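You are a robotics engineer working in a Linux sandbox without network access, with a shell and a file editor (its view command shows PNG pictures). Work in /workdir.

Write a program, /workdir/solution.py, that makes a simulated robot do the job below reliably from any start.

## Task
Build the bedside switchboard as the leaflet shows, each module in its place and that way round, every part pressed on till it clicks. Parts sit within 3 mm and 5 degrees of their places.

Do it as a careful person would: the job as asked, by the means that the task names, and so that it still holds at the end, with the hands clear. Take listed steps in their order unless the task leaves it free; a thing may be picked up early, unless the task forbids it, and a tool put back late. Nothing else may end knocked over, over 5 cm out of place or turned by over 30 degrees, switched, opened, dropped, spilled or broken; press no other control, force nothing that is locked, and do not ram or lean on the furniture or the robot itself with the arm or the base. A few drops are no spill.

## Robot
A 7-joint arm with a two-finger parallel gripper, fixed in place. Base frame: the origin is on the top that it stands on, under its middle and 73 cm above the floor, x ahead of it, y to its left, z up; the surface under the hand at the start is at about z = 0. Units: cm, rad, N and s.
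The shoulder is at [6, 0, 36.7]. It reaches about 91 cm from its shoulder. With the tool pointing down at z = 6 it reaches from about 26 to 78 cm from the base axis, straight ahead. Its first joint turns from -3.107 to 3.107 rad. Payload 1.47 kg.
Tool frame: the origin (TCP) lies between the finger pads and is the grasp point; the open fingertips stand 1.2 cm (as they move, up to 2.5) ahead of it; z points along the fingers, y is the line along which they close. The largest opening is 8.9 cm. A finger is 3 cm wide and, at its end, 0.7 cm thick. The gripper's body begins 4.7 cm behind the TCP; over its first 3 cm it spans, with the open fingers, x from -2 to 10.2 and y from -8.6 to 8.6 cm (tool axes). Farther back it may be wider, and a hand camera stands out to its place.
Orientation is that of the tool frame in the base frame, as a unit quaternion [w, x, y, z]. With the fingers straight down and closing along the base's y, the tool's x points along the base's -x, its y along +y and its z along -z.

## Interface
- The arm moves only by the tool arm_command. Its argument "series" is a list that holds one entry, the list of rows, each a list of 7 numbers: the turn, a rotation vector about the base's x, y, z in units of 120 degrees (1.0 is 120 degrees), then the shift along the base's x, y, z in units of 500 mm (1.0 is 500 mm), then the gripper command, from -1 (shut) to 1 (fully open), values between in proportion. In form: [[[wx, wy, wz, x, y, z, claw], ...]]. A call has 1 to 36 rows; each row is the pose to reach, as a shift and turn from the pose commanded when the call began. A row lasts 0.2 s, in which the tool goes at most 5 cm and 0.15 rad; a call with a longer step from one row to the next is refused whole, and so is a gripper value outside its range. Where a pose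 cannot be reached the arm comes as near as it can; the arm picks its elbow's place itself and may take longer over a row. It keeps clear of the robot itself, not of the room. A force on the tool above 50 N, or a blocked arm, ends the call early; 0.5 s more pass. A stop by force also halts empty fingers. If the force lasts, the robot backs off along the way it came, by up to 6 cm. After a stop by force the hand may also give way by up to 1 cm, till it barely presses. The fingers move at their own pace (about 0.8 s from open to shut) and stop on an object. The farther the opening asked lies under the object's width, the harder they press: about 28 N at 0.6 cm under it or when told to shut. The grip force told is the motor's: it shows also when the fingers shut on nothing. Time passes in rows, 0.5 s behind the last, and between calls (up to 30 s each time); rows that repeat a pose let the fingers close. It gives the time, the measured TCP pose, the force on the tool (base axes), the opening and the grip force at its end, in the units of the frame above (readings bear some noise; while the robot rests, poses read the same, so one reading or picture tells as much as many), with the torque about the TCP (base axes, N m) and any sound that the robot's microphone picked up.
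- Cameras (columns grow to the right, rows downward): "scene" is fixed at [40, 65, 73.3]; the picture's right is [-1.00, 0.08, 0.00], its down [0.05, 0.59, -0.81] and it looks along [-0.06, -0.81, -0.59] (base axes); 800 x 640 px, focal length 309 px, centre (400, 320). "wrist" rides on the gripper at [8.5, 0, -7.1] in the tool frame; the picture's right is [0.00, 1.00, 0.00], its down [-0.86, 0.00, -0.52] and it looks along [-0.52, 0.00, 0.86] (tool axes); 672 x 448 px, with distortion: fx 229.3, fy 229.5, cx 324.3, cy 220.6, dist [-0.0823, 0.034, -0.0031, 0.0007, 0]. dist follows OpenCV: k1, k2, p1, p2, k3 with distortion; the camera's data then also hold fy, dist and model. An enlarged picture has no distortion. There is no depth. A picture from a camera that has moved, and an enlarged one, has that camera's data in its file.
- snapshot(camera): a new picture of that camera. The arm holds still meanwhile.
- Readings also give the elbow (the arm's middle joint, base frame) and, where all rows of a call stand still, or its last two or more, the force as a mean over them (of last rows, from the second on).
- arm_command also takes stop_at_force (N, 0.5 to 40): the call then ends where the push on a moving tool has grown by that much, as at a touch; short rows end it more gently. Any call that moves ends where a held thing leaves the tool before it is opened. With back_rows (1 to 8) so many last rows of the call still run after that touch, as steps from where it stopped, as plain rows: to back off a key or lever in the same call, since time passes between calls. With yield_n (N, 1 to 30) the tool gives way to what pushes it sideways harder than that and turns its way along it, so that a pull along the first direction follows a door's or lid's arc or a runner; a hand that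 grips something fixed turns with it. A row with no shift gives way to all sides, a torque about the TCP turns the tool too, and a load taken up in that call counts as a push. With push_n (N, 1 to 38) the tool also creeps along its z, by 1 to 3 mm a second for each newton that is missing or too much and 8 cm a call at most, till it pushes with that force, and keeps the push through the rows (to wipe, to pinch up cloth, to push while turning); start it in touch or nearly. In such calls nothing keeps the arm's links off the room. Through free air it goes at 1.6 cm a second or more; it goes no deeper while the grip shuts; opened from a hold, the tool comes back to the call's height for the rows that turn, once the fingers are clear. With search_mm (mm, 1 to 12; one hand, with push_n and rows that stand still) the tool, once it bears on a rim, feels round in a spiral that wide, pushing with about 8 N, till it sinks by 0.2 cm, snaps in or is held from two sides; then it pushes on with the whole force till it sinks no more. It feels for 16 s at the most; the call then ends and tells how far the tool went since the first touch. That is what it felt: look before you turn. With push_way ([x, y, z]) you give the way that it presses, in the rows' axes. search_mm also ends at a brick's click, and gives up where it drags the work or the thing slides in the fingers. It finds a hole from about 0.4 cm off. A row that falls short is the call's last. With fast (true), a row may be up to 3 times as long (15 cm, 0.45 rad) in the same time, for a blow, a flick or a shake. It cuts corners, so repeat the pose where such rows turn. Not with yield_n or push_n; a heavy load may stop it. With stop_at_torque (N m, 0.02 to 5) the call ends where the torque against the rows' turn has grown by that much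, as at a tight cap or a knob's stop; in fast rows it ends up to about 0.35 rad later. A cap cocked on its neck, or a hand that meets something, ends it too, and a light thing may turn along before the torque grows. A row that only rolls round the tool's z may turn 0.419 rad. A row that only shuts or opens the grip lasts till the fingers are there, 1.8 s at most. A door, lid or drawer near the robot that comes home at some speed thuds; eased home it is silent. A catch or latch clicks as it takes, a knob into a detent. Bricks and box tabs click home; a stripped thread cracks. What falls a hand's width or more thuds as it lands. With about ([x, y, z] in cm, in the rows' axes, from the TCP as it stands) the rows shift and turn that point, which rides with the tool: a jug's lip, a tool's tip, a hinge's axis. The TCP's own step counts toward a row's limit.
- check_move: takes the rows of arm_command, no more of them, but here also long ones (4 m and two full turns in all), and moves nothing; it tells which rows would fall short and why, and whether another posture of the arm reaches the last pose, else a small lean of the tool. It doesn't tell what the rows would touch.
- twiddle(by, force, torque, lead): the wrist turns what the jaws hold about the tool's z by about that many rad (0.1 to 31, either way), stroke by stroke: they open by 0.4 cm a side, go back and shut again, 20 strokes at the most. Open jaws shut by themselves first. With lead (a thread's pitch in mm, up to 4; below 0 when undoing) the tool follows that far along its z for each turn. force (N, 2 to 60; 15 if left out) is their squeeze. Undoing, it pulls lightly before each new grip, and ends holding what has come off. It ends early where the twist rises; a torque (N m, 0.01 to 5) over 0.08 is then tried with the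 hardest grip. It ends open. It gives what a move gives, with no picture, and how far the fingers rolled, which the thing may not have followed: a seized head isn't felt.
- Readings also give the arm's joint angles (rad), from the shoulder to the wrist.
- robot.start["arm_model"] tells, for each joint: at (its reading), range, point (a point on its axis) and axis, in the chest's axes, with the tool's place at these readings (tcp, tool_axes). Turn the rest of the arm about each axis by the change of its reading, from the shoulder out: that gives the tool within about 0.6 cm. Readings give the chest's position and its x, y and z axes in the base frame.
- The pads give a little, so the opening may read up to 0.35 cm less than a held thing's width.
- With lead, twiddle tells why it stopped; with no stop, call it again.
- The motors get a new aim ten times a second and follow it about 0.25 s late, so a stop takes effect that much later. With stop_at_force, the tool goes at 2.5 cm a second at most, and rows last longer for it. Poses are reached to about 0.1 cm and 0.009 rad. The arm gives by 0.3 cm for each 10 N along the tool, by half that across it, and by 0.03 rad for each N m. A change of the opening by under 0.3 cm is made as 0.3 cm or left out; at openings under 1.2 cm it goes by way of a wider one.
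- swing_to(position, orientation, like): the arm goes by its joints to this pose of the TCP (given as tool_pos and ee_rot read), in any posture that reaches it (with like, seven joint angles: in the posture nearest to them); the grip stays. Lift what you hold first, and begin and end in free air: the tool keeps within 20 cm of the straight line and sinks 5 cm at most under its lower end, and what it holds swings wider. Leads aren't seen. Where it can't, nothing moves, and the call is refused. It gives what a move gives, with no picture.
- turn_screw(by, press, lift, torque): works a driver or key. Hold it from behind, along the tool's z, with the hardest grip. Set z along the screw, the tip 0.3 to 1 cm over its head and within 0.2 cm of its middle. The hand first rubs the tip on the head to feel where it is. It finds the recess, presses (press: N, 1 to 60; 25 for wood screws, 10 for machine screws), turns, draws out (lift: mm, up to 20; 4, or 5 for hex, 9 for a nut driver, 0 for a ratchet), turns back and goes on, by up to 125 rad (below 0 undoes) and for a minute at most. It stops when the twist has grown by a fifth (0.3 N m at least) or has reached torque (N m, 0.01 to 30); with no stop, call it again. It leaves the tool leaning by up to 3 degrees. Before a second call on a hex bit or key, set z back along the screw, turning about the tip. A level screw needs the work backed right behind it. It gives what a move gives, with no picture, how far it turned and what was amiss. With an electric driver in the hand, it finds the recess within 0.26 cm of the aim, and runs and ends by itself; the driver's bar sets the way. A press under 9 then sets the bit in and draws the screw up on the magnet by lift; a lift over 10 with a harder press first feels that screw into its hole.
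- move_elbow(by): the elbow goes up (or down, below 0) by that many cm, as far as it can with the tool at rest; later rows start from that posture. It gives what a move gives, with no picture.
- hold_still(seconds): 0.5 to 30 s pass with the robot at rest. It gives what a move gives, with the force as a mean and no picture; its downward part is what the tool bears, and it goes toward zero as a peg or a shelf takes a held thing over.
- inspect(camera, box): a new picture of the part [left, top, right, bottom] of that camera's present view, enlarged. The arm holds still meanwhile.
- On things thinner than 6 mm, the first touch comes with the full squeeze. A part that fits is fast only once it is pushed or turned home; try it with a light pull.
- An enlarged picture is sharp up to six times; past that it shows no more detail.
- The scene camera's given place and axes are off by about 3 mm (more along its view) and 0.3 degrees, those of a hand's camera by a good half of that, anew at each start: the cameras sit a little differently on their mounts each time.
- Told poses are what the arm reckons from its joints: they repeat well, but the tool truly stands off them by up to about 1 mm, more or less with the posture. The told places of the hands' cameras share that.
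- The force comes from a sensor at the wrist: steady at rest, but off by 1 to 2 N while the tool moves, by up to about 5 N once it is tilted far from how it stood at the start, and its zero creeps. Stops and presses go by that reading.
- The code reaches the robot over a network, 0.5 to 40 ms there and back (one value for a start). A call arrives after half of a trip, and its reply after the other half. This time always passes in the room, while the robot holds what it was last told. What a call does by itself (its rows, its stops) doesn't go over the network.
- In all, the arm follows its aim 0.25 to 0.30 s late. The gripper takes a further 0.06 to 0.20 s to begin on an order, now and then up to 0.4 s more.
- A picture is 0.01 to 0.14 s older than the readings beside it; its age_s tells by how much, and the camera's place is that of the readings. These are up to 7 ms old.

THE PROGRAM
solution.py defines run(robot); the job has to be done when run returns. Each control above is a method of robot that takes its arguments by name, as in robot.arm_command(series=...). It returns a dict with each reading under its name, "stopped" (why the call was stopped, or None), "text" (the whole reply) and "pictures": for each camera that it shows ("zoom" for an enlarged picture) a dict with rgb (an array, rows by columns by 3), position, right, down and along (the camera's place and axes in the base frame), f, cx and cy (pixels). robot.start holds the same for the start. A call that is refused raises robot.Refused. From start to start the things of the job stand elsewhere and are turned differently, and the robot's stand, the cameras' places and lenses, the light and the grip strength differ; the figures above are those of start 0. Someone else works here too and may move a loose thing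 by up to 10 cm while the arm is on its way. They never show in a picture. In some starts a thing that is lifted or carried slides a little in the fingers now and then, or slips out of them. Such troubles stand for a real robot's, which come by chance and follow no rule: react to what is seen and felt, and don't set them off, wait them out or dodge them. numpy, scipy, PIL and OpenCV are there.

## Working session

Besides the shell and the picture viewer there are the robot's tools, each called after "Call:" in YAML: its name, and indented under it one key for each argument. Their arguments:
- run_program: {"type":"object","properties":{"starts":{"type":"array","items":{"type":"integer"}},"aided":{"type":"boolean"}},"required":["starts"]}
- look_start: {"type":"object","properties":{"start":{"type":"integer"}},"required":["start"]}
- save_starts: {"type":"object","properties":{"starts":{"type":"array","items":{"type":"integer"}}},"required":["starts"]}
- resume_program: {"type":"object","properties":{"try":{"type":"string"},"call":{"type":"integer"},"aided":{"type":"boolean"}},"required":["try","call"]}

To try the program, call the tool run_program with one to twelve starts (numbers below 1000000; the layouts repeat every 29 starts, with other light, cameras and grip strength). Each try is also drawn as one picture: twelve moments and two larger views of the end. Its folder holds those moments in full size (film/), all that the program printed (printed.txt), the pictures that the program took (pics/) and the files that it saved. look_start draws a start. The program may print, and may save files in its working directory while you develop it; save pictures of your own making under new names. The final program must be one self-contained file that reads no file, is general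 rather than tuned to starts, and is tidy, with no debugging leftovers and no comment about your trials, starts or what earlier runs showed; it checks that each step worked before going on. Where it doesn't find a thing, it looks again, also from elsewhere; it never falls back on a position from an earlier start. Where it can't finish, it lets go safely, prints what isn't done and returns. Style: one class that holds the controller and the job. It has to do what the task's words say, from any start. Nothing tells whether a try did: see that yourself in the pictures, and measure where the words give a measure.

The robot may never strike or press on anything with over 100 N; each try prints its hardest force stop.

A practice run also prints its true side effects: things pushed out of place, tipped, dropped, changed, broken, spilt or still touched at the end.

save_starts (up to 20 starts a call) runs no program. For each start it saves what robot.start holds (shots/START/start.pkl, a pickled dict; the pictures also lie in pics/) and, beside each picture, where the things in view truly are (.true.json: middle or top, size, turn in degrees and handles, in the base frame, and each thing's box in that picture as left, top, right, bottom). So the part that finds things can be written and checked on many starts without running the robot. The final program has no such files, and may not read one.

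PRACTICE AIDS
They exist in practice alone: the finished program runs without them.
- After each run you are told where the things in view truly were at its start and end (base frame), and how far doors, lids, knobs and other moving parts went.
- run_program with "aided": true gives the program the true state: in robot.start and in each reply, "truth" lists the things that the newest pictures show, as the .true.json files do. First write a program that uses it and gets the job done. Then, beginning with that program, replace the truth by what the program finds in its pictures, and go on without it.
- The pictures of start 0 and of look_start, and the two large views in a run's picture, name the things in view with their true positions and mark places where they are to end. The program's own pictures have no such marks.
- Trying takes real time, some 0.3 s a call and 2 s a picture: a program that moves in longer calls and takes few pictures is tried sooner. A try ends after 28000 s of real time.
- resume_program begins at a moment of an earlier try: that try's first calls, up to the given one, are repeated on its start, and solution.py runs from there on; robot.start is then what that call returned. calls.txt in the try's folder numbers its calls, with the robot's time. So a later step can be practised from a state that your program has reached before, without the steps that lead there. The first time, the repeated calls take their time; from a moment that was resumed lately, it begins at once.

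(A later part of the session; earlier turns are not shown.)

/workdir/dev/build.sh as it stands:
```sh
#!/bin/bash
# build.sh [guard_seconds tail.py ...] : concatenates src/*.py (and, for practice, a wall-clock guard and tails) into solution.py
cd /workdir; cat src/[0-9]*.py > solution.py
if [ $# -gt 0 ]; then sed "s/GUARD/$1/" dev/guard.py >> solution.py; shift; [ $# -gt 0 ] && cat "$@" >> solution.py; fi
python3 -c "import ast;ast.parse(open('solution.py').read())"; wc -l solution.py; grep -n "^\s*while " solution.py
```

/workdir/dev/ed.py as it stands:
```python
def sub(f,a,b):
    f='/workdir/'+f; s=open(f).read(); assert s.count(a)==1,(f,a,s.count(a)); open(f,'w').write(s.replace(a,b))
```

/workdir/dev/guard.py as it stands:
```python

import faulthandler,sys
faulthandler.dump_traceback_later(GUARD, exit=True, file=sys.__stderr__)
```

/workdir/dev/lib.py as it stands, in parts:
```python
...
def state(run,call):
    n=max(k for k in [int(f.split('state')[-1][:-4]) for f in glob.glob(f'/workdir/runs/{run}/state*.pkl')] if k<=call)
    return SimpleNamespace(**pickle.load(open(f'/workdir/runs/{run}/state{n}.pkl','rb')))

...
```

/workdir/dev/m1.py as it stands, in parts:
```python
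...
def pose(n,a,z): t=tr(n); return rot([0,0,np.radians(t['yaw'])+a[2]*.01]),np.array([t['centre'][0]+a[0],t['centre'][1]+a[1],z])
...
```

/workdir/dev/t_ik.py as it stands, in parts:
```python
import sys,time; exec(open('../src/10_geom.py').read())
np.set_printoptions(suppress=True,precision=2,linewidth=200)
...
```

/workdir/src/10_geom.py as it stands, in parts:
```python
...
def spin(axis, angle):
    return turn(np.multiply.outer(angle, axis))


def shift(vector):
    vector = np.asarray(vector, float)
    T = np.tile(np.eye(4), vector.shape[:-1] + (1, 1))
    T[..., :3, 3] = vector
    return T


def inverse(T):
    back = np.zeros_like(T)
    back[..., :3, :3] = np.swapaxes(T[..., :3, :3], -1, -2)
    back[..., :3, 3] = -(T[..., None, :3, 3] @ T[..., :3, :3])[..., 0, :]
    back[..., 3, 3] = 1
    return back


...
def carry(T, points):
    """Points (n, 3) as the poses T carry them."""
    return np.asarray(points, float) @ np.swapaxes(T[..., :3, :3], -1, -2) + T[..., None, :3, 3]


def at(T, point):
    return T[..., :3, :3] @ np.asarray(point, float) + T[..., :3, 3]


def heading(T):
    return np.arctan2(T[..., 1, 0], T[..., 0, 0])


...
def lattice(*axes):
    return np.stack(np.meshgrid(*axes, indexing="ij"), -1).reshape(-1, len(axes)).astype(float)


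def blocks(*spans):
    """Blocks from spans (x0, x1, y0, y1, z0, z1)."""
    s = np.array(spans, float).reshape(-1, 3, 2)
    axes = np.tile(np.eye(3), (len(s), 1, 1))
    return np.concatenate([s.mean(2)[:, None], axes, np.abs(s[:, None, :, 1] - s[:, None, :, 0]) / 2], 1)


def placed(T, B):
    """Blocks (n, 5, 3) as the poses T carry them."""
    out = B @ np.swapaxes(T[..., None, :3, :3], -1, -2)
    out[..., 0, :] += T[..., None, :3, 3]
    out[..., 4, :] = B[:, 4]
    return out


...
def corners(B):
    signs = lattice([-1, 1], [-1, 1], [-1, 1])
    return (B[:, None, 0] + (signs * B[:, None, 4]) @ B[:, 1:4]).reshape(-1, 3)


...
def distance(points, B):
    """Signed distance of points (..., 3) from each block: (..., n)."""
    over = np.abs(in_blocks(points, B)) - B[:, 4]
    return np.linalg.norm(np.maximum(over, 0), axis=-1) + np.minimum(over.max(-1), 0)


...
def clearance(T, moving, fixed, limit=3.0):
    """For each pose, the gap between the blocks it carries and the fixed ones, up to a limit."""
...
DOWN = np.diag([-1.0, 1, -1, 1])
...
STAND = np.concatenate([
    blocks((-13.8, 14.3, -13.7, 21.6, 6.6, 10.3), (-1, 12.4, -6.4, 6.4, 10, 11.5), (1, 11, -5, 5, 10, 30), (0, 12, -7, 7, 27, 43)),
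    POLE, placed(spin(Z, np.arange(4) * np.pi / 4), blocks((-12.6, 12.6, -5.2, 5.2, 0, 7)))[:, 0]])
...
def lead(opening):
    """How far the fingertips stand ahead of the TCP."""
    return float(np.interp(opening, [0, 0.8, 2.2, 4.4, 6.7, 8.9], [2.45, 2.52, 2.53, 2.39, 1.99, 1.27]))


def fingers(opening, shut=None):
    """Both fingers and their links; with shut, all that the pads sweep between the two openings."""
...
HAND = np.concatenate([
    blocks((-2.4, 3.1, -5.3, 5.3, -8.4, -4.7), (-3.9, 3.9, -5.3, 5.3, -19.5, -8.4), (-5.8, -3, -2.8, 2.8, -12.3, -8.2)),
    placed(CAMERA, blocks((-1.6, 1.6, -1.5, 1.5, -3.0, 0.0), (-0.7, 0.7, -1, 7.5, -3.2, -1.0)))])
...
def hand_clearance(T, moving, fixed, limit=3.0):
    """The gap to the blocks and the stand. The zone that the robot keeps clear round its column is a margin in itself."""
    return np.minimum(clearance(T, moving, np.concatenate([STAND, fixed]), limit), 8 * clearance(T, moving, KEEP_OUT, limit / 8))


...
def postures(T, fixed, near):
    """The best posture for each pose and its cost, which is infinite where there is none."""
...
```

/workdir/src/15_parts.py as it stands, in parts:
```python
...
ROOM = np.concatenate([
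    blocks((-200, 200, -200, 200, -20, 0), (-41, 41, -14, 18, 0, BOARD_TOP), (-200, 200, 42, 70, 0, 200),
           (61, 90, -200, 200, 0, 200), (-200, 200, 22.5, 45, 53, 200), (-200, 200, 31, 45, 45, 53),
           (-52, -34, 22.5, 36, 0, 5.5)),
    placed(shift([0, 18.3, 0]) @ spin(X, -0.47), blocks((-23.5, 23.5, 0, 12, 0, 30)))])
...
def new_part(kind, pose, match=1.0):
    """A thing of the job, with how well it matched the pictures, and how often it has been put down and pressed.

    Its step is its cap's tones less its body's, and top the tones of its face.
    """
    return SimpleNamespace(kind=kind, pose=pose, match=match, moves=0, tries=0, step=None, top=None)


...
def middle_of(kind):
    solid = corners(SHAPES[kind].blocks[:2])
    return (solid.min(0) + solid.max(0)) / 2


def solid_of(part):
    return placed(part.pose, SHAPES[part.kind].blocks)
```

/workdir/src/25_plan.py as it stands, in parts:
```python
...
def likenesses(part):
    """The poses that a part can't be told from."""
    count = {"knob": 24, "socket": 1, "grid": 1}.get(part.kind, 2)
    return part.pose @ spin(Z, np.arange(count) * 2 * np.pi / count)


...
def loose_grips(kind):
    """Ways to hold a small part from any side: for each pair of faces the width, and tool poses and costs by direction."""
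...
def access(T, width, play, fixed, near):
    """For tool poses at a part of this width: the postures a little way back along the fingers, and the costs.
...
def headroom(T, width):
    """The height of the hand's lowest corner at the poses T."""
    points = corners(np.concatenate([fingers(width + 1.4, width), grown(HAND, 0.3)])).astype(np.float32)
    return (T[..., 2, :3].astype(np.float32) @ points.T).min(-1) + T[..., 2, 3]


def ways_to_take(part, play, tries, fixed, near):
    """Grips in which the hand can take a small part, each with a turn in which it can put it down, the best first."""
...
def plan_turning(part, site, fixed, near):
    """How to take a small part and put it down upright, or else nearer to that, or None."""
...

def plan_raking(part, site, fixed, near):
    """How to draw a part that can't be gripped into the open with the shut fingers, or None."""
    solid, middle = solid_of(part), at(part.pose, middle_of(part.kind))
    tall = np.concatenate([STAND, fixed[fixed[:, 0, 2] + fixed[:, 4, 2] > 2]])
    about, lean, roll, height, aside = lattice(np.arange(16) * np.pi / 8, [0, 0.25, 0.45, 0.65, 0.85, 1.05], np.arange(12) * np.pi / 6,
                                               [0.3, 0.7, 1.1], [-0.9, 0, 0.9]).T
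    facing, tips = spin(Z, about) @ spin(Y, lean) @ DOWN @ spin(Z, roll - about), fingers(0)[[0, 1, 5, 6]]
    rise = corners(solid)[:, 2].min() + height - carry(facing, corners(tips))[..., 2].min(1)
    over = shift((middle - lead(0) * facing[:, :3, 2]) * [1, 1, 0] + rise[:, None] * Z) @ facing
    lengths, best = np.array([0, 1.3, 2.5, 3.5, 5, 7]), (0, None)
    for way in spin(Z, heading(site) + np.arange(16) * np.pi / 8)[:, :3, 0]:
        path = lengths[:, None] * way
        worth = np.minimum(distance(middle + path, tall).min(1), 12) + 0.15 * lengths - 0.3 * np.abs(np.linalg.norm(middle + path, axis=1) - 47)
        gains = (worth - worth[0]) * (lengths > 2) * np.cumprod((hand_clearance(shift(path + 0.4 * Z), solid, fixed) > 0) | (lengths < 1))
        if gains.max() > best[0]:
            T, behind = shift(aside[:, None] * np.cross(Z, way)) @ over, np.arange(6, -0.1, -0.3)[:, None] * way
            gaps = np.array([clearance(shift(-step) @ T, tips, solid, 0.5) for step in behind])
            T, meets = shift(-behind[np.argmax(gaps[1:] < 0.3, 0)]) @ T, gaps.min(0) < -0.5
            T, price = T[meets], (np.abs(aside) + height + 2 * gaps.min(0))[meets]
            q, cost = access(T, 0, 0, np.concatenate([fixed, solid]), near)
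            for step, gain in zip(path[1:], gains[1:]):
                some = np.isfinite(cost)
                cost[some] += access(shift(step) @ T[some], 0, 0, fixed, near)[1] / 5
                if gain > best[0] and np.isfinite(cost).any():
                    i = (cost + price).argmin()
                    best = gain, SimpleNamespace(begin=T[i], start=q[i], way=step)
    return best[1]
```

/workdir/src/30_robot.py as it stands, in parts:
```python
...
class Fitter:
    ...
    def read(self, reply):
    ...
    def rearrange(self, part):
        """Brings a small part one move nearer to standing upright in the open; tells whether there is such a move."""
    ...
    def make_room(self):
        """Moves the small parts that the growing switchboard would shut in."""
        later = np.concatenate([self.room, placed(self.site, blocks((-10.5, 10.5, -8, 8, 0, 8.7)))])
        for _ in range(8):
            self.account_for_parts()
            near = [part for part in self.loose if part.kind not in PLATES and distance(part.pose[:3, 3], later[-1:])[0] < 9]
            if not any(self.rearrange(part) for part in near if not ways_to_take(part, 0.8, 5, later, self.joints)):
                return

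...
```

```bash
cd /workdir/dev; cat > t_knob3.py <<'EOF'
from lib import *
near=np.array([0,-.5,0,2.6,0,1,0.])
for run,first,last in (('021_start2',41,911),('021_start9',45,843)):
  for call in (first,last):
    S=state(run,call); room=placed(S.site,ROOM)
    p=min([p for p in S.loose if p.kind=='knob'],key=lambda p:np.linalg.norm(p.pose[:2,3]))
    fixed=np.concatenate([room]+[solid_of(o) for o in S.loose+S.built if o is not p])
    later=np.concatenate([room,placed(S.site,blocks((-10.5,10.5,-8,8,0,8.7)))])
    print(run,call,p.pose[:3,3],at(inverse(S.site),p.pose[:3,3]),p.pose[:3,2])
    for nm,F in (('now',fixed),('later',later)):
        w=[ways_to_take(p,pl,tr,F,near) for pl,tr in ((1.4,2),(0.8,5),(0.8,30))]
        print('  ',nm,[len(x) for x in w],[round(x[0].cost,1) for x in w if x],plan_turning(p,S.site,F,near) is not None)
EOF
ls ../runs/021_start9/state*.pkl | sort -V | head -2; python3 t_knob3.py
```

```text
../runs/021_start9/state40.pkl
../runs/021_start9/state62.pkl
021_start2 41 [17.52  5.14  0.  ] [ 10.39 -15.47   0.  ] [-0. -0.  1.]
   now [6, 24, 24] [np.float64(2.7), np.float64(3.0), np.float64(3.0)] True
   later [0, 6, 6] [np.float64(3.2), np.float64(3.2)] True
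021_start2 911 [17.58  5.06  0.  ] [ 10.47 -15.41   0.  ] [-0.  0.  1.]
   now [0, 0, 0] [] False
   later [0, 0, 0] [] False
021_start9 45 [16.92  9.24  0.9 ] [-19.09 -14.46   0.9 ] [-0.69 -0.72 -0.  ]
   now [0, 0, 0] [] False
   later [0, 0, 0] [] False
021_start9 843 [16.93  9.15  0.9 ] [-19.02 -14.52   0.9 ] [-0.68 -0.74 -0.  ]
   now [0, 0, 0] [] False
   later [0, 0, 0] [] False
```

```bash
cd /workdir/dev; cat > t_knob4.py <<'EOF'
from lib import *
near=np.array([0,-.5,0,2.6,0,1,0.])
S=state('021_start9',45); room=placed(S.site,ROOM)
p=min([p for p in S.loose if p.kind=='knob'],key=lambda p:np.linalg.norm(p.pose[:2,3]))
fixed=np.concatenate([room]+[solid_of(o) for o in S.loose+S.built if o is not p])
m=at(p.pose,middle_of('knob')); P0=p.pose
for yaw in (-45,-30,-15,0,15,30,45,90):
    p.pose=shift(m)@spin(Z,np.radians(yaw))@shift(-m)@P0
    w=ways_to_take(p,0.8,30,fixed,near); w2=ways_to_take(p,1.4,30,fixed,near)
    print(yaw,len(w),len(w2),[ (round(x.cost,1),x.width,(x.pose@x.grip)[:3,2]) for x in w[:1]])
p.pose=P0
for width,G,price in loose_grips('knob'):
    T=(likenesses(p)[:12,None]@G[np.isfinite(price)]).reshape(-1,4,4)
    T=T[(T[:,2,2]<-0.3)&(headroom(T,width)>0.16)]
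    mv=np.concatenate([fingers(width+0.8,width),HAND])
    g=np.concatenate([hand_clearance(b,mv,fixed,1.2) for b in np.array_split(T,len(T)//1000+1)])
    for lim in (0.1,0,-0.2,-0.4):
        ok=T[g>lim]; c=postures(ok,fixed,near)[1] if len(ok) else np.array([])
        print(width,len(T),lim,len(ok),np.isfinite(c).sum())
EOF
python3 t_knob4.py
```

```text
-45 0 0 []
-30 0 0 []
-15 0 0 []
0 0 0 []
15 0 0 []
30 0 0 []
45 0 0 []
90 0 0 []
1.88 616 0.1 0 0
1.88 616 0 0 0
1.88 616 -0.2 19 7
1.88 616 -0.4 26 14
1.5 7704 0.1 0 0
1.5 7704 0 0 0
1.5 7704 -0.2 0 0
1.5 7704 -0.4 0 0
```

```bash
cd /workdir; awk '/== step 5 dimmer/{f=1} f' runs/021_start11/log.txt | grep -vE "photo|travel<look|confirm |travel<view" | sed -n '1,75p' | cut -c1-200; grep -n "not heard" runs/021_start*/printed.txt
```

```text
== step 5 dimmer call 354 cpu 68
355 586.6 grip<view_from_above<check_work  [ 1.82  3.34 12.79] w 8.89 F [-0.2 -0.4  0.7]   
   seat [0. 0. 0.] 0.0 err [0.61 0.04 0.  ] tilt 0/0 yaw -90/-90.0
358 589.5 grip<pick<rearrange  [-0.01 -0.02 20.98] w 5.89 F [-0.3 -0.4  0.9]   
359 592.5 <genexpr><travel<pick  [-41.37 -31.09   7.32] w 5.89 F [ 0.3 -0.8  2.1]   
361 595.2 approach<pick<rearrange {'stop_at_force': 6} [-38.83 -29.58   3.16] w 5.89 F [ 0.1 -0.6  2. ]   
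362 596.9 pick<rearrange<<genexpr>  [-38.83 -29.58   3.16] w 4.48 F [-0.1 -0.5  2.2]   
363 598.3 withdraw<pick<rearrange  [-38.79 -29.57   7.66] w 4.48 F [ 0.  -1.2  2. ]   
364 600.4 <genexpr><travel<put  [-34.19 -15.81  12.38] w 4.48 F [-0.6 -0.5  0.8]   
365 602.5 <genexpr><travel<put  [-29.98  -1.99   8.17] w 4.48 F [-1.3 -0.4  0.3]   
366 605.9 put<rearrange<<genexpr> {'stop_at_force': 3} [-30.11  -6.     5.16] w 4.48 F [-1.  -0.4  0.8]   STOP stopped in row 11: the force on the tool changed by as much as was asked; the commanded p
367 606.9 let_go<put<rearrange  [-30.1   -6.01   5.15] w 5.66 F [-1.  -0.4  0.5]   
368 608.2 withdraw<put<rearrange  [-30.06  -2.01   8.25] w 5.66 F [-1.1 -0.5  0.4]   
369 609.6 grip<pick<do_step  [-30.07  -2.01   8.26] w 6.0 F [-1.1 -0.5  0.4]   
370 610.9 <genexpr><travel<pick  [-29.31  -3.61  13.77] w 6.0 F [-0.5 -0.7  0.5]   
371 612.3 <genexpr><travel<pick  [-30.07  -7.48  11.61] w 6.0 F [ 0.4 -0.5  1.2]   
373 614.9 approach<pick<do_step {'stop_at_force': 6} [-30.07  -7.41   6.56] w 6.0 F [-0.3 -0.4  1. ]   
374 616.7 pick<do_step  [-30.08  -7.4    6.57] w 4.48 F [-0.4 -0.3  1.3]   
375 618.0 withdraw<pick<do_step  [-30.05  -7.46  11.09] w 4.48 F [-0.1 -0.5  0.9]   
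376 620.4 <genexpr><travel<hover  [-1.4   4.39 17.02] w 4.48 F [-0.4 -0.5  0.8]   
DROP dimmer [-1.98  4.27 13.8 ]
377 622.4 hover<set_in<do_step  [-1.4   4.4  17.02] w 6.0 F [-0.2 -0.6  1. ]   
!!  the dimmer slipped out of the fingers
== step 5 dimmer call 377 cpu 69
378 623.6 grip<view_from_above<search_work  [-1.4   4.4  17.02] w 8.89 F [-0.2 -0.5  1.1]   
   on work []
   missing ['dimmer']
   stock cover [27.   -2.5   2.45] up 1.00 m 0.91
   stock blank [-11.98  13.5    3.35] up 1.00 m 0.82
   stock charger [-25.76  15.82   2.77] up 0.04 m 0.82
   stock fan [-14.55   6.92   2.77] up 0.04 m 0.79
   stock red [44.82 11.83  1.07] up 0.04 m 0.73
   stock knob [ -6.73 -12.7    2.45] up 1.00 m 0.77
   stock socket [20.01  9.59  3.35] up 1.00 m 0.79
   stock knob [-25.95 -29.98   0.75] up 1.00 m 0.54
   stock switch [-15.1    2.35   2.77] up 0.04 m 0.78
   stock dimmer [-3.69 10.81  3.33] up -1.00 m 0.57
   missing []
   stock knob [-25.82 -30.05   0.75] up 1.00 m 0.72
   missing []
   missing ['dimmer']
   FOUND knob [-25.82 -30.05   0.75] up 1.00 m 0.72 err [-0.05  0.06 -0.05] tilt 0/0 yaw -33/-133.0
   on work []
   stock cover [27.   -2.49  2.45] up 1.00 m 0.94
   stock blank [-12.    13.49   3.35] up 1.00 m 0.82
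   stock charger [-25.76  15.82   2.77] up 0.04 m 0.75
   stock fan [-14.57   6.9    2.77] up 0.04 m 0.79
   stock red [44.83 11.86  1.07] up 0.04 m 0.76
   stock knob [ -6.71 -12.72   2.45] up 1.00 m 0.72
   stock socket [19.99  9.61  3.35] up 1.00 m 0.80
   stock switch [-15.11   2.34   2.77] up 0.04 m 0.79
   stock knob [-25.82 -30.05   0.75] up 1.00 m 0.72
   stock dimmer [-3.54 11.17  2.77] up 0.04 m 0.57
   missing []
   missing ['dimmer']
!!  the dimmer is not to be found
== step 5 dimmer call 512 cpu 135
   on work []
   stock cover [27.   -2.49  2.45] up 1.00 m 0.94
   stock blank [-12.01  13.49   3.35] up 1.00 m 0.82
   stock charger [-25.78  15.83   2.77] up 0.04 m 0.78
   stock fan [-14.58   6.93   2.77] up 0.04 m 0.80
   stock red [44.84 11.84  1.07] up 0.04 m 0.73
   stock knob [ -6.74 -12.71   2.45] up 1.00 m 0.75
   stock socket [20.01  9.61  3.35] up 1.00 m 0.78
   stock switch [-15.11   2.35   2.77] up 0.04 m 0.75
   stock knob [-25.82 -30.05   0.75] up 1.00 m 0.72
   stock dimmer [-3.63 11.22  2.77] up 0.04 m 0.59
   missing []
562 910.6 grip<rake<rearrange  [43.81  9.77 27.08] w 0.0 F [-1.1 -0.1  0.1]   
563 913.1 <genexpr><travel<rake  [ 6.83 -6.36 35.35] w 0.0 F [-1.8 -0.3 -0.2]   
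564 914.9 <genexpr><travel<rake  [-8.44 12.76  9.33] w 0.0 F [-0.6 -0.2  0.7]   
565 917.5 approach<rake<rearrange {'stop_at_force': 6} [-7.65 10.65  4.81] w 0.0 F [-0.8 -0.1  0.4]   
566 922.3 rake<rearrange<<genexpr> {'stop_at_force': 8} [-1.2  13.41  4.86] w 0.0 F [-0.8  0.   0.4]   
567 923.7 withdraw<rake<rearrange  [-1.96 15.4   9.55] w 0.0 F [-0.8 -0.2  0.3]   
```

```bash
cd /workdir/dev; python3 - <<'EOF'
from ed import sub
s=open('../src/25_plan.py').read()
i=s.index('def plan_raking')
s=s[:i]+'''def ways_to_rake(part, site, fixed, near):
    """Strokes with which the shut fingers can push a part along, each with how much more open the place is that it gets to."""
    solid, middle = solid_of(part), at(part.pose, middle_of(part.kind))
    tall = np.concatenate([STAND, fixed[fixed[:, 0, 2] + fixed[:, 4, 2] > 2]])
    about, lean, roll, height, aside = lattice(np.arange(16) * np.pi / 8, [0, 0.25, 0.45, 0.65, 0.85, 1.05], np.arange(12) * np.pi / 6,
                                               [0.3, 0.7, 1.1], [-0.9, 0, 0.9]).T
    facing, tips = spin(Z, about) @ spin(Y, lean) @ DOWN @ spin(Z, roll - about), fingers(0)[[0, 1, 5, 6]]
    rise = corners(solid)[:, 2].min() + height - carry(facing, corners(tips))[..., 2].min(1)
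    over = shift((middle - lead(0) * facing[:, :3, 2]) * [1, 1, 0] + rise[:, None] * Z) @ facing
    lengths, strokes = np.array([0, 1.3, 2.5, 3.5, 5, 7, 9]), []
    for way in spin(Z, heading(site) + np.arange(16) * np.pi / 8)[:, :3, 0]:
        path = lengths[:, None] * way
        worth = np.minimum(distance(middle + path, tall).min(1), 12) + 0.15 * lengths - 0.3 * np.abs(np.linalg.norm(middle + path, axis=1) - 47)
        count = np.cumprod(hand_clearance(shift(path[1:] + 0.4 * Z), solid, fixed) > 0).sum()
        if count < 2:
            continue
        T, behind = shift(aside[:, None] * np.cross(Z, way)) @ over, np.arange(6, -0.1, -0.3)[:, None] * way
        gaps = np.array([clearance(shift(-step) @ T, tips, solid, 0.5) for step in behind])
        T, meets = shift(-behind[np.argmax(gaps[1:] < 0.3, 0)]) @ T, gaps.min(0) < -0.5
        T, price = T[meets], (np.abs(aside) + height + 2 * gaps.min(0) + 3 * np.maximum(-facing[:, :3, 2] @ way, 0))[meets]
        q, cost = access(T, 0, 0, np.concatenate([fixed, solid]), near)
        for k in range(1, count + 1):
            some = np.isfinite(cost)
            cost[some] += access(shift(path[k]) @ T[some], 0, 0, fixed, near)[1] / 5
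            if k > 1 and np.isfinite(cost).any():
                i = (cost + price).argmin()
                strokes.append(SimpleNamespace(gain=worth[k] - worth[0], begin=T[i], start=q[i], way=path[k]))
    return sorted(strokes, key=lambda stroke: -stroke.gain)


def plan_raking(part, site, fixed, near):
    """How to push a part that can't be gripped to where it can, or else toward the open, or None."""
    strokes = ways_to_rake(part, site, fixed, near)
    for stroke in strokes[:25]:
        if ways_to_take(new_part(part.kind, shift(0.8 * stroke.way) @ part.pose), 1.4, 2, fixed, near):
            return stroke
    return strokes[0] if strokes and strokes[0].gain > 0 else None
'''
open('../src/25_plan.py','w').write(s)
sub('src/10_geom.py','blocks((-13.8, 14.3, -13.7','blocks((-13.8, 14.05, -13.7')
sub('src/30_robot.py','''blocks((-10.5, 10.5, -8, 8, 0, 8.7)))])
        for _ in range(8):''','''blocks((-11, 11, -8.5, 8.5, 0, 9.2)))])
        for _ in range(8):''')
sub('src/30_robot.py','''later[-1:])[0] < 9]
            if not any(self.rearrange(part) for part in near if not ways_to_take(part, 0.8, 5, later, self.joints)):''','''later[-1:])[0] < 12]
            if not any(self.rearrange(part) for part in near if not ways_to_take(part, 1.4, 5, later, self.joints)):''')
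EOF
cat > t_knob5.py <<'EOF'
from lib import *
near=np.array([0,-.5,0,2.6,0,1,0.])
for run,calls in (('021_start2',(41,911,932)),('021_start9',(45,843,906))):
  for call in calls:
    S=state(run,call); room=placed(S.site,ROOM)
    ks=[p for p in S.loose if p.kind=='knob']
    if not ks: continue
    p=min(ks,key=lambda p:np.linalg.norm(p.pose[:2,3]))
    fixed=np.concatenate([room]+[solid_of(o) for o in S.loose+S.built if o is not p])
    t=time.time(); pl=plan_turning(p,S.site,fixed,near); t1=time.time(); r=plan_raking(p,S.site,fixed,near)
    print(run,call,at(inverse(S.site),p.pose[:3,3]),'turn',pl is not None,round(t1-t),'rake',r and (S.site[:3,:3].T@r.way,round(r.gain,1),S.site[:3,:3].T@r.begin[:3,2]),round(time.time()-t1))
EOF
python3 t_knob5.py
```

```text
021_start2 41 [ 10.39 -15.47   0.  ] turn True 1 rake (array([-9.,  0.,  0.]), np.float64(4.5), array([ 0.31, -0.31, -0.9 ])) 12
021_start2 911 [ 10.47 -15.41   0.  ] turn False 5 rake (array([-5.,  0.,  0.]), np.float64(3.2), array([-0.43, -0.43, -0.8 ])) 16
021_start9 45 [-19.09 -14.46   0.9 ] turn False 3 rake (array([ 9., -0.,  0.]), np.float64(5.2), array([-0.23, -0.56, -0.8 ])) 14
021_start9 843 [-19.02 -14.52   0.9 ] turn False 4 rake (array([ 3.5, -0. ,  0. ]), np.float64(2.2), array([-0.  , -0.75, -0.66])) 16
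```

```bash
cd /workdir/dev; cat > t_knob6.py <<'EOF'
from lib import *
near=np.array([0,-.5,0,2.6,0,1,0.])
for run,calls in (('021_start2',(911,)),('021_start9',(45,843))):
  for call in calls:
    S=state(run,call); room=placed(S.site,ROOM)
    p=min([p for p in S.loose if p.kind=='knob'],key=lambda p:np.linalg.norm(p.pose[:2,3]))
    fixed=np.concatenate([room]+[solid_of(o) for o in S.loose+S.built if o is not p])
    print(run,call)
    for r in ways_to_rake(p,S.site,fixed,near):
        m=new_part(p.kind, shift(0.8 * r.way) @ p.pose)
        print('  ',S.site[:3,:3].T@r.way,round(r.gain,1),S.site[:3,:3].T@r.begin[:3,2],len(ways_to_take(m,1.4,2,fixed,near)),len(ways_to_take(m,.8,5,fixed,near)))
EOF
python3 t_knob6.py
```

```text
021_start2 911
   [-5.  0.  0.] 3.2 [-0.43 -0.43 -0.8 ] 0 0
   [-3.5  0.   0. ] 1.9 [-0.43 -0.43 -0.8 ] 0 0
   [-2.5  0.   0. ] 1.2 [-0.43 -0.43 -0.8 ] 0 0
021_start9 45
   [ 9. -0.  0.] 5.2 [-0.23 -0.56 -0.8 ] 3 6
   [ 7. -0.  0.] 4.8 [-0.   -0.75 -0.66] 9 12
   [ 5. -0.  0.] 3.6 [-0.   -0.75 -0.66] 9 12
   [ 3.5 -0.   0. ] 2.1 [-0.   -0.75 -0.66] 6 9
   [ 2.5 -0.   0. ] 1.3 [-0.   -0.75 -0.66] 0 3
   [-5.  0.  0.] 0.5 [-0.23 -0.56 -0.8 ] 0 0
   [-3.5  0.   0. ] 0.3 [-0.56 -0.23 -0.8 ] 0 0
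   [-2.5  0.   0. ] 0.2 [-0.56 -0.23 -0.8 ] 0 0
021_start9 843
   [ 5. -0.  0.] 3.6 [-0.   -0.75 -0.66] 0 6
   [ 3.5 -0.   0. ] 2.2 [-0.   -0.75 -0.66] 6 9
   [ 2.5 -0.   0. ] 1.4 [-0.   -0.75 -0.66] 0 3
   [-5.  0.  0.] 0.5 [-0.   -0.75 -0.66] 0 0
   [-3.5  0.   0. ] 0.3 [-0.31 -0.31 -0.9 ] 0 0
   [-2.5  0.   0. ] 0.2 [-0.61  0.   -0.8 ] 0 0
```

```bash
cd /workdir; dev/build.sh 3300 dev/log_tail.py; cd dev; time timeout 560 python3 t_mock.py 0 3 9 12 | grep -v "^('" | cut -c1-200; cat log_tail.py | head -70
```

```text
1888 solution.py
the switchboard is built
0 calls 387 sim 550 cpu 22
   awk pick switch [2.32] [-0.36  0.68  0.    2.89  0.2  -1.16  0.12] [ 38.94 -17.63   8.65]
the switchboard is built
3 calls 373 sim 527 cpu 24
  raked
the switchboard is built
9 calls 366 sim 515 cpu 41
the switchboard is built
12 calls 416 sim 578 cpu 26


import pickle, time, traceback
NAMES={'surface case':'case','grid frame':'grid','cover plate':'cover','indicator module':'indicator','white switch module':'switch','dimmer module':'dimmer','fan regulator module':'fan','three-pin module':'socket','red switch module':'red','charger module':'charger','blank module':'blank','small knob':'knob'}
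np.set_printoptions(suppress=True, precision=2, linewidth=200)
_log=open('log.txt','w',buffering=1)
def say(*a): print(*a,file=_log)
class Spy:
    def __init__(s,robot): s.r=robot; s.n=0; s.start=robot.start; s.Refused=robot.Refused; s.truth=[]; s.f=None; s.states={}
    def __getattr__(s,name):
        def call(**k):
            s.n+=1
            fr=sys._getframe(1); who=[]
            for _ in range(12):
                if fr is None or fr.f_code.co_name in('work','run'): break
                if fr.f_code.co_name not in who+['glide','swing','<listcomp>','inner']: who.append(fr.f_code.co_name)
                fr=fr.f_back
            try: r=getattr(s.r,name)(**k)
            except s.Refused as e:
                s.n-=1; say('  ',name,'<'.join(who[:3]),'REFUSED',str(e)[:200],s.f.joints,np.array(k.get('like',0)))
                if name=='swing_to':
                    T=arm(np.array([k['like']]))[0][0]; s.n+=1
                    try: say('   CHECK',s.r.check_move(series=[[[*(rotation_vector(T@inverse(s.f.pose))/np.radians(120)).tolist(),*((T-s.f.pose)[:3,3]/50).tolist(),0.0]]])['text'][:400].replace('\n',' '))
                    except s.Refused as e2: s.n-=1; say('   CHECK refused',str(e2)[:100])
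                raise
            if r.get('truth'): s.truth=[t for t in r['truth'] if t['name'] in NAMES and 'size' in t]
            if name=='inspect': say(s.n,'photo','<'.join(who[1:3]),k['box']); return r
            f=s.f; p=np.array(r['tool_pos'])
            if f is not None and f.site is not None: p=at(inverse(f.site),p)
            o={a:b for a,b in k.items() if a not in('series','position','orientation','like','push_way')}
            dq=''
            if name=='swing_to': d=np.abs(np.array(r['joint angles'])-k['like']).max(); dq=f'dq {d:.2f}' if d>.1 else ''
            heard=r['text'].partition('heard:')[2].split('\n')[0]
            say(s.n,f"{r['time']:.1f}",'<'.join(who[:3]),o or '',p,'w',r['gripper_width'],'F',np.array(r['ft_force']),dq,'HEARD'+heard if heard else '',('STOP '+r['stopped'][:110]) if r['stopped'] else '')
            return r
        return call
def err(spy,kind,T):
    c=[t for t in spy.truth if NAMES[t['name']]==kind]
    if not c: return ''
    s=corners(SHAPES[kind].blocks); m=at(T,(s.min(0)+s.max(0))/2); t=min(c,key=lambda t:np.linalg.norm(t['centre']-m))
    return f"err {m-t['centre']} tilt {np.degrees(np.arccos(np.clip(T[2,2],-1,1))):.0f}/{t['tilt']} yaw {np.degrees(heading(T)):.0f}/{t['yaw']}"
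class Dev(Fitter):
    def where(s,p): return f"{p.kind} {at(inverse(s.site),at(p.pose,middle_of(p.kind)))} up {p.pose[2,2]:.2f} m {p.match:.2f}"
    def take_stock(s,views,span,least):
        old=list(s.loose); super().take_stock(views,span,least)
        for p in s.loose:
            if not any(p is o for o in old) or span is WHOLE: say('   stock',s.where(p))
        say('   missing',s.missing())
    def search_work(s):
        super().search_work(); say('   on work',[s.where(p) for p in s.loose if s.over_work(p)])
    def confirm(s,p,v):
        b=p.pose; r=super().confirm(p,v); say('   confirm',s.where(p),'moved',(p.pose-b)[:3,3],r,err(s.robot,p.kind,p.pose)); return r
    def check_hold(s):
        h=s.hold; super().check_hold()
        say('   hold',s.held.kind,(s.hold-h)[:3,3],rotation_vector(s.hold@inverse(h)),err(s.robot,s.held.kind,s.pose@s.hold))
    def check_work(s):
        b=s.seat; super().check_work(); say('   seat',(s.seat-b)[:3,3],round(heading(s.seat)-heading(b),4),err(s.robot,'case',s.built[0].pose))
    def do_step(s):
        say('== step',len(STEPS_OF_LEAFLET)-len(s.steps),s.steps[0][0],'call',s.robot.n,'cpu',round(time.process_time()))
        pickle.dump({k:v for k,v in s.__dict__.items() if k not in('robot','reply')},open(f'state{s.robot.n}.pkl','wb'))
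        try: super().do_step()
        except RuntimeError as e: say('!! ',e); raise
        except Exception: say(traceback.format_exc()); raise
def run(robot):
    spy=Spy(robot); f=spy.f=Dev(spy)
    try: f.work()
    except Exception: say(traceback.format_exc()); print(traceback.format_exc()[-600:])
    print('sim',round(f.reply['time']),'calls',spy.n)
real	1m53.845s
user	1m55.552s
sys	0m2.873s
```

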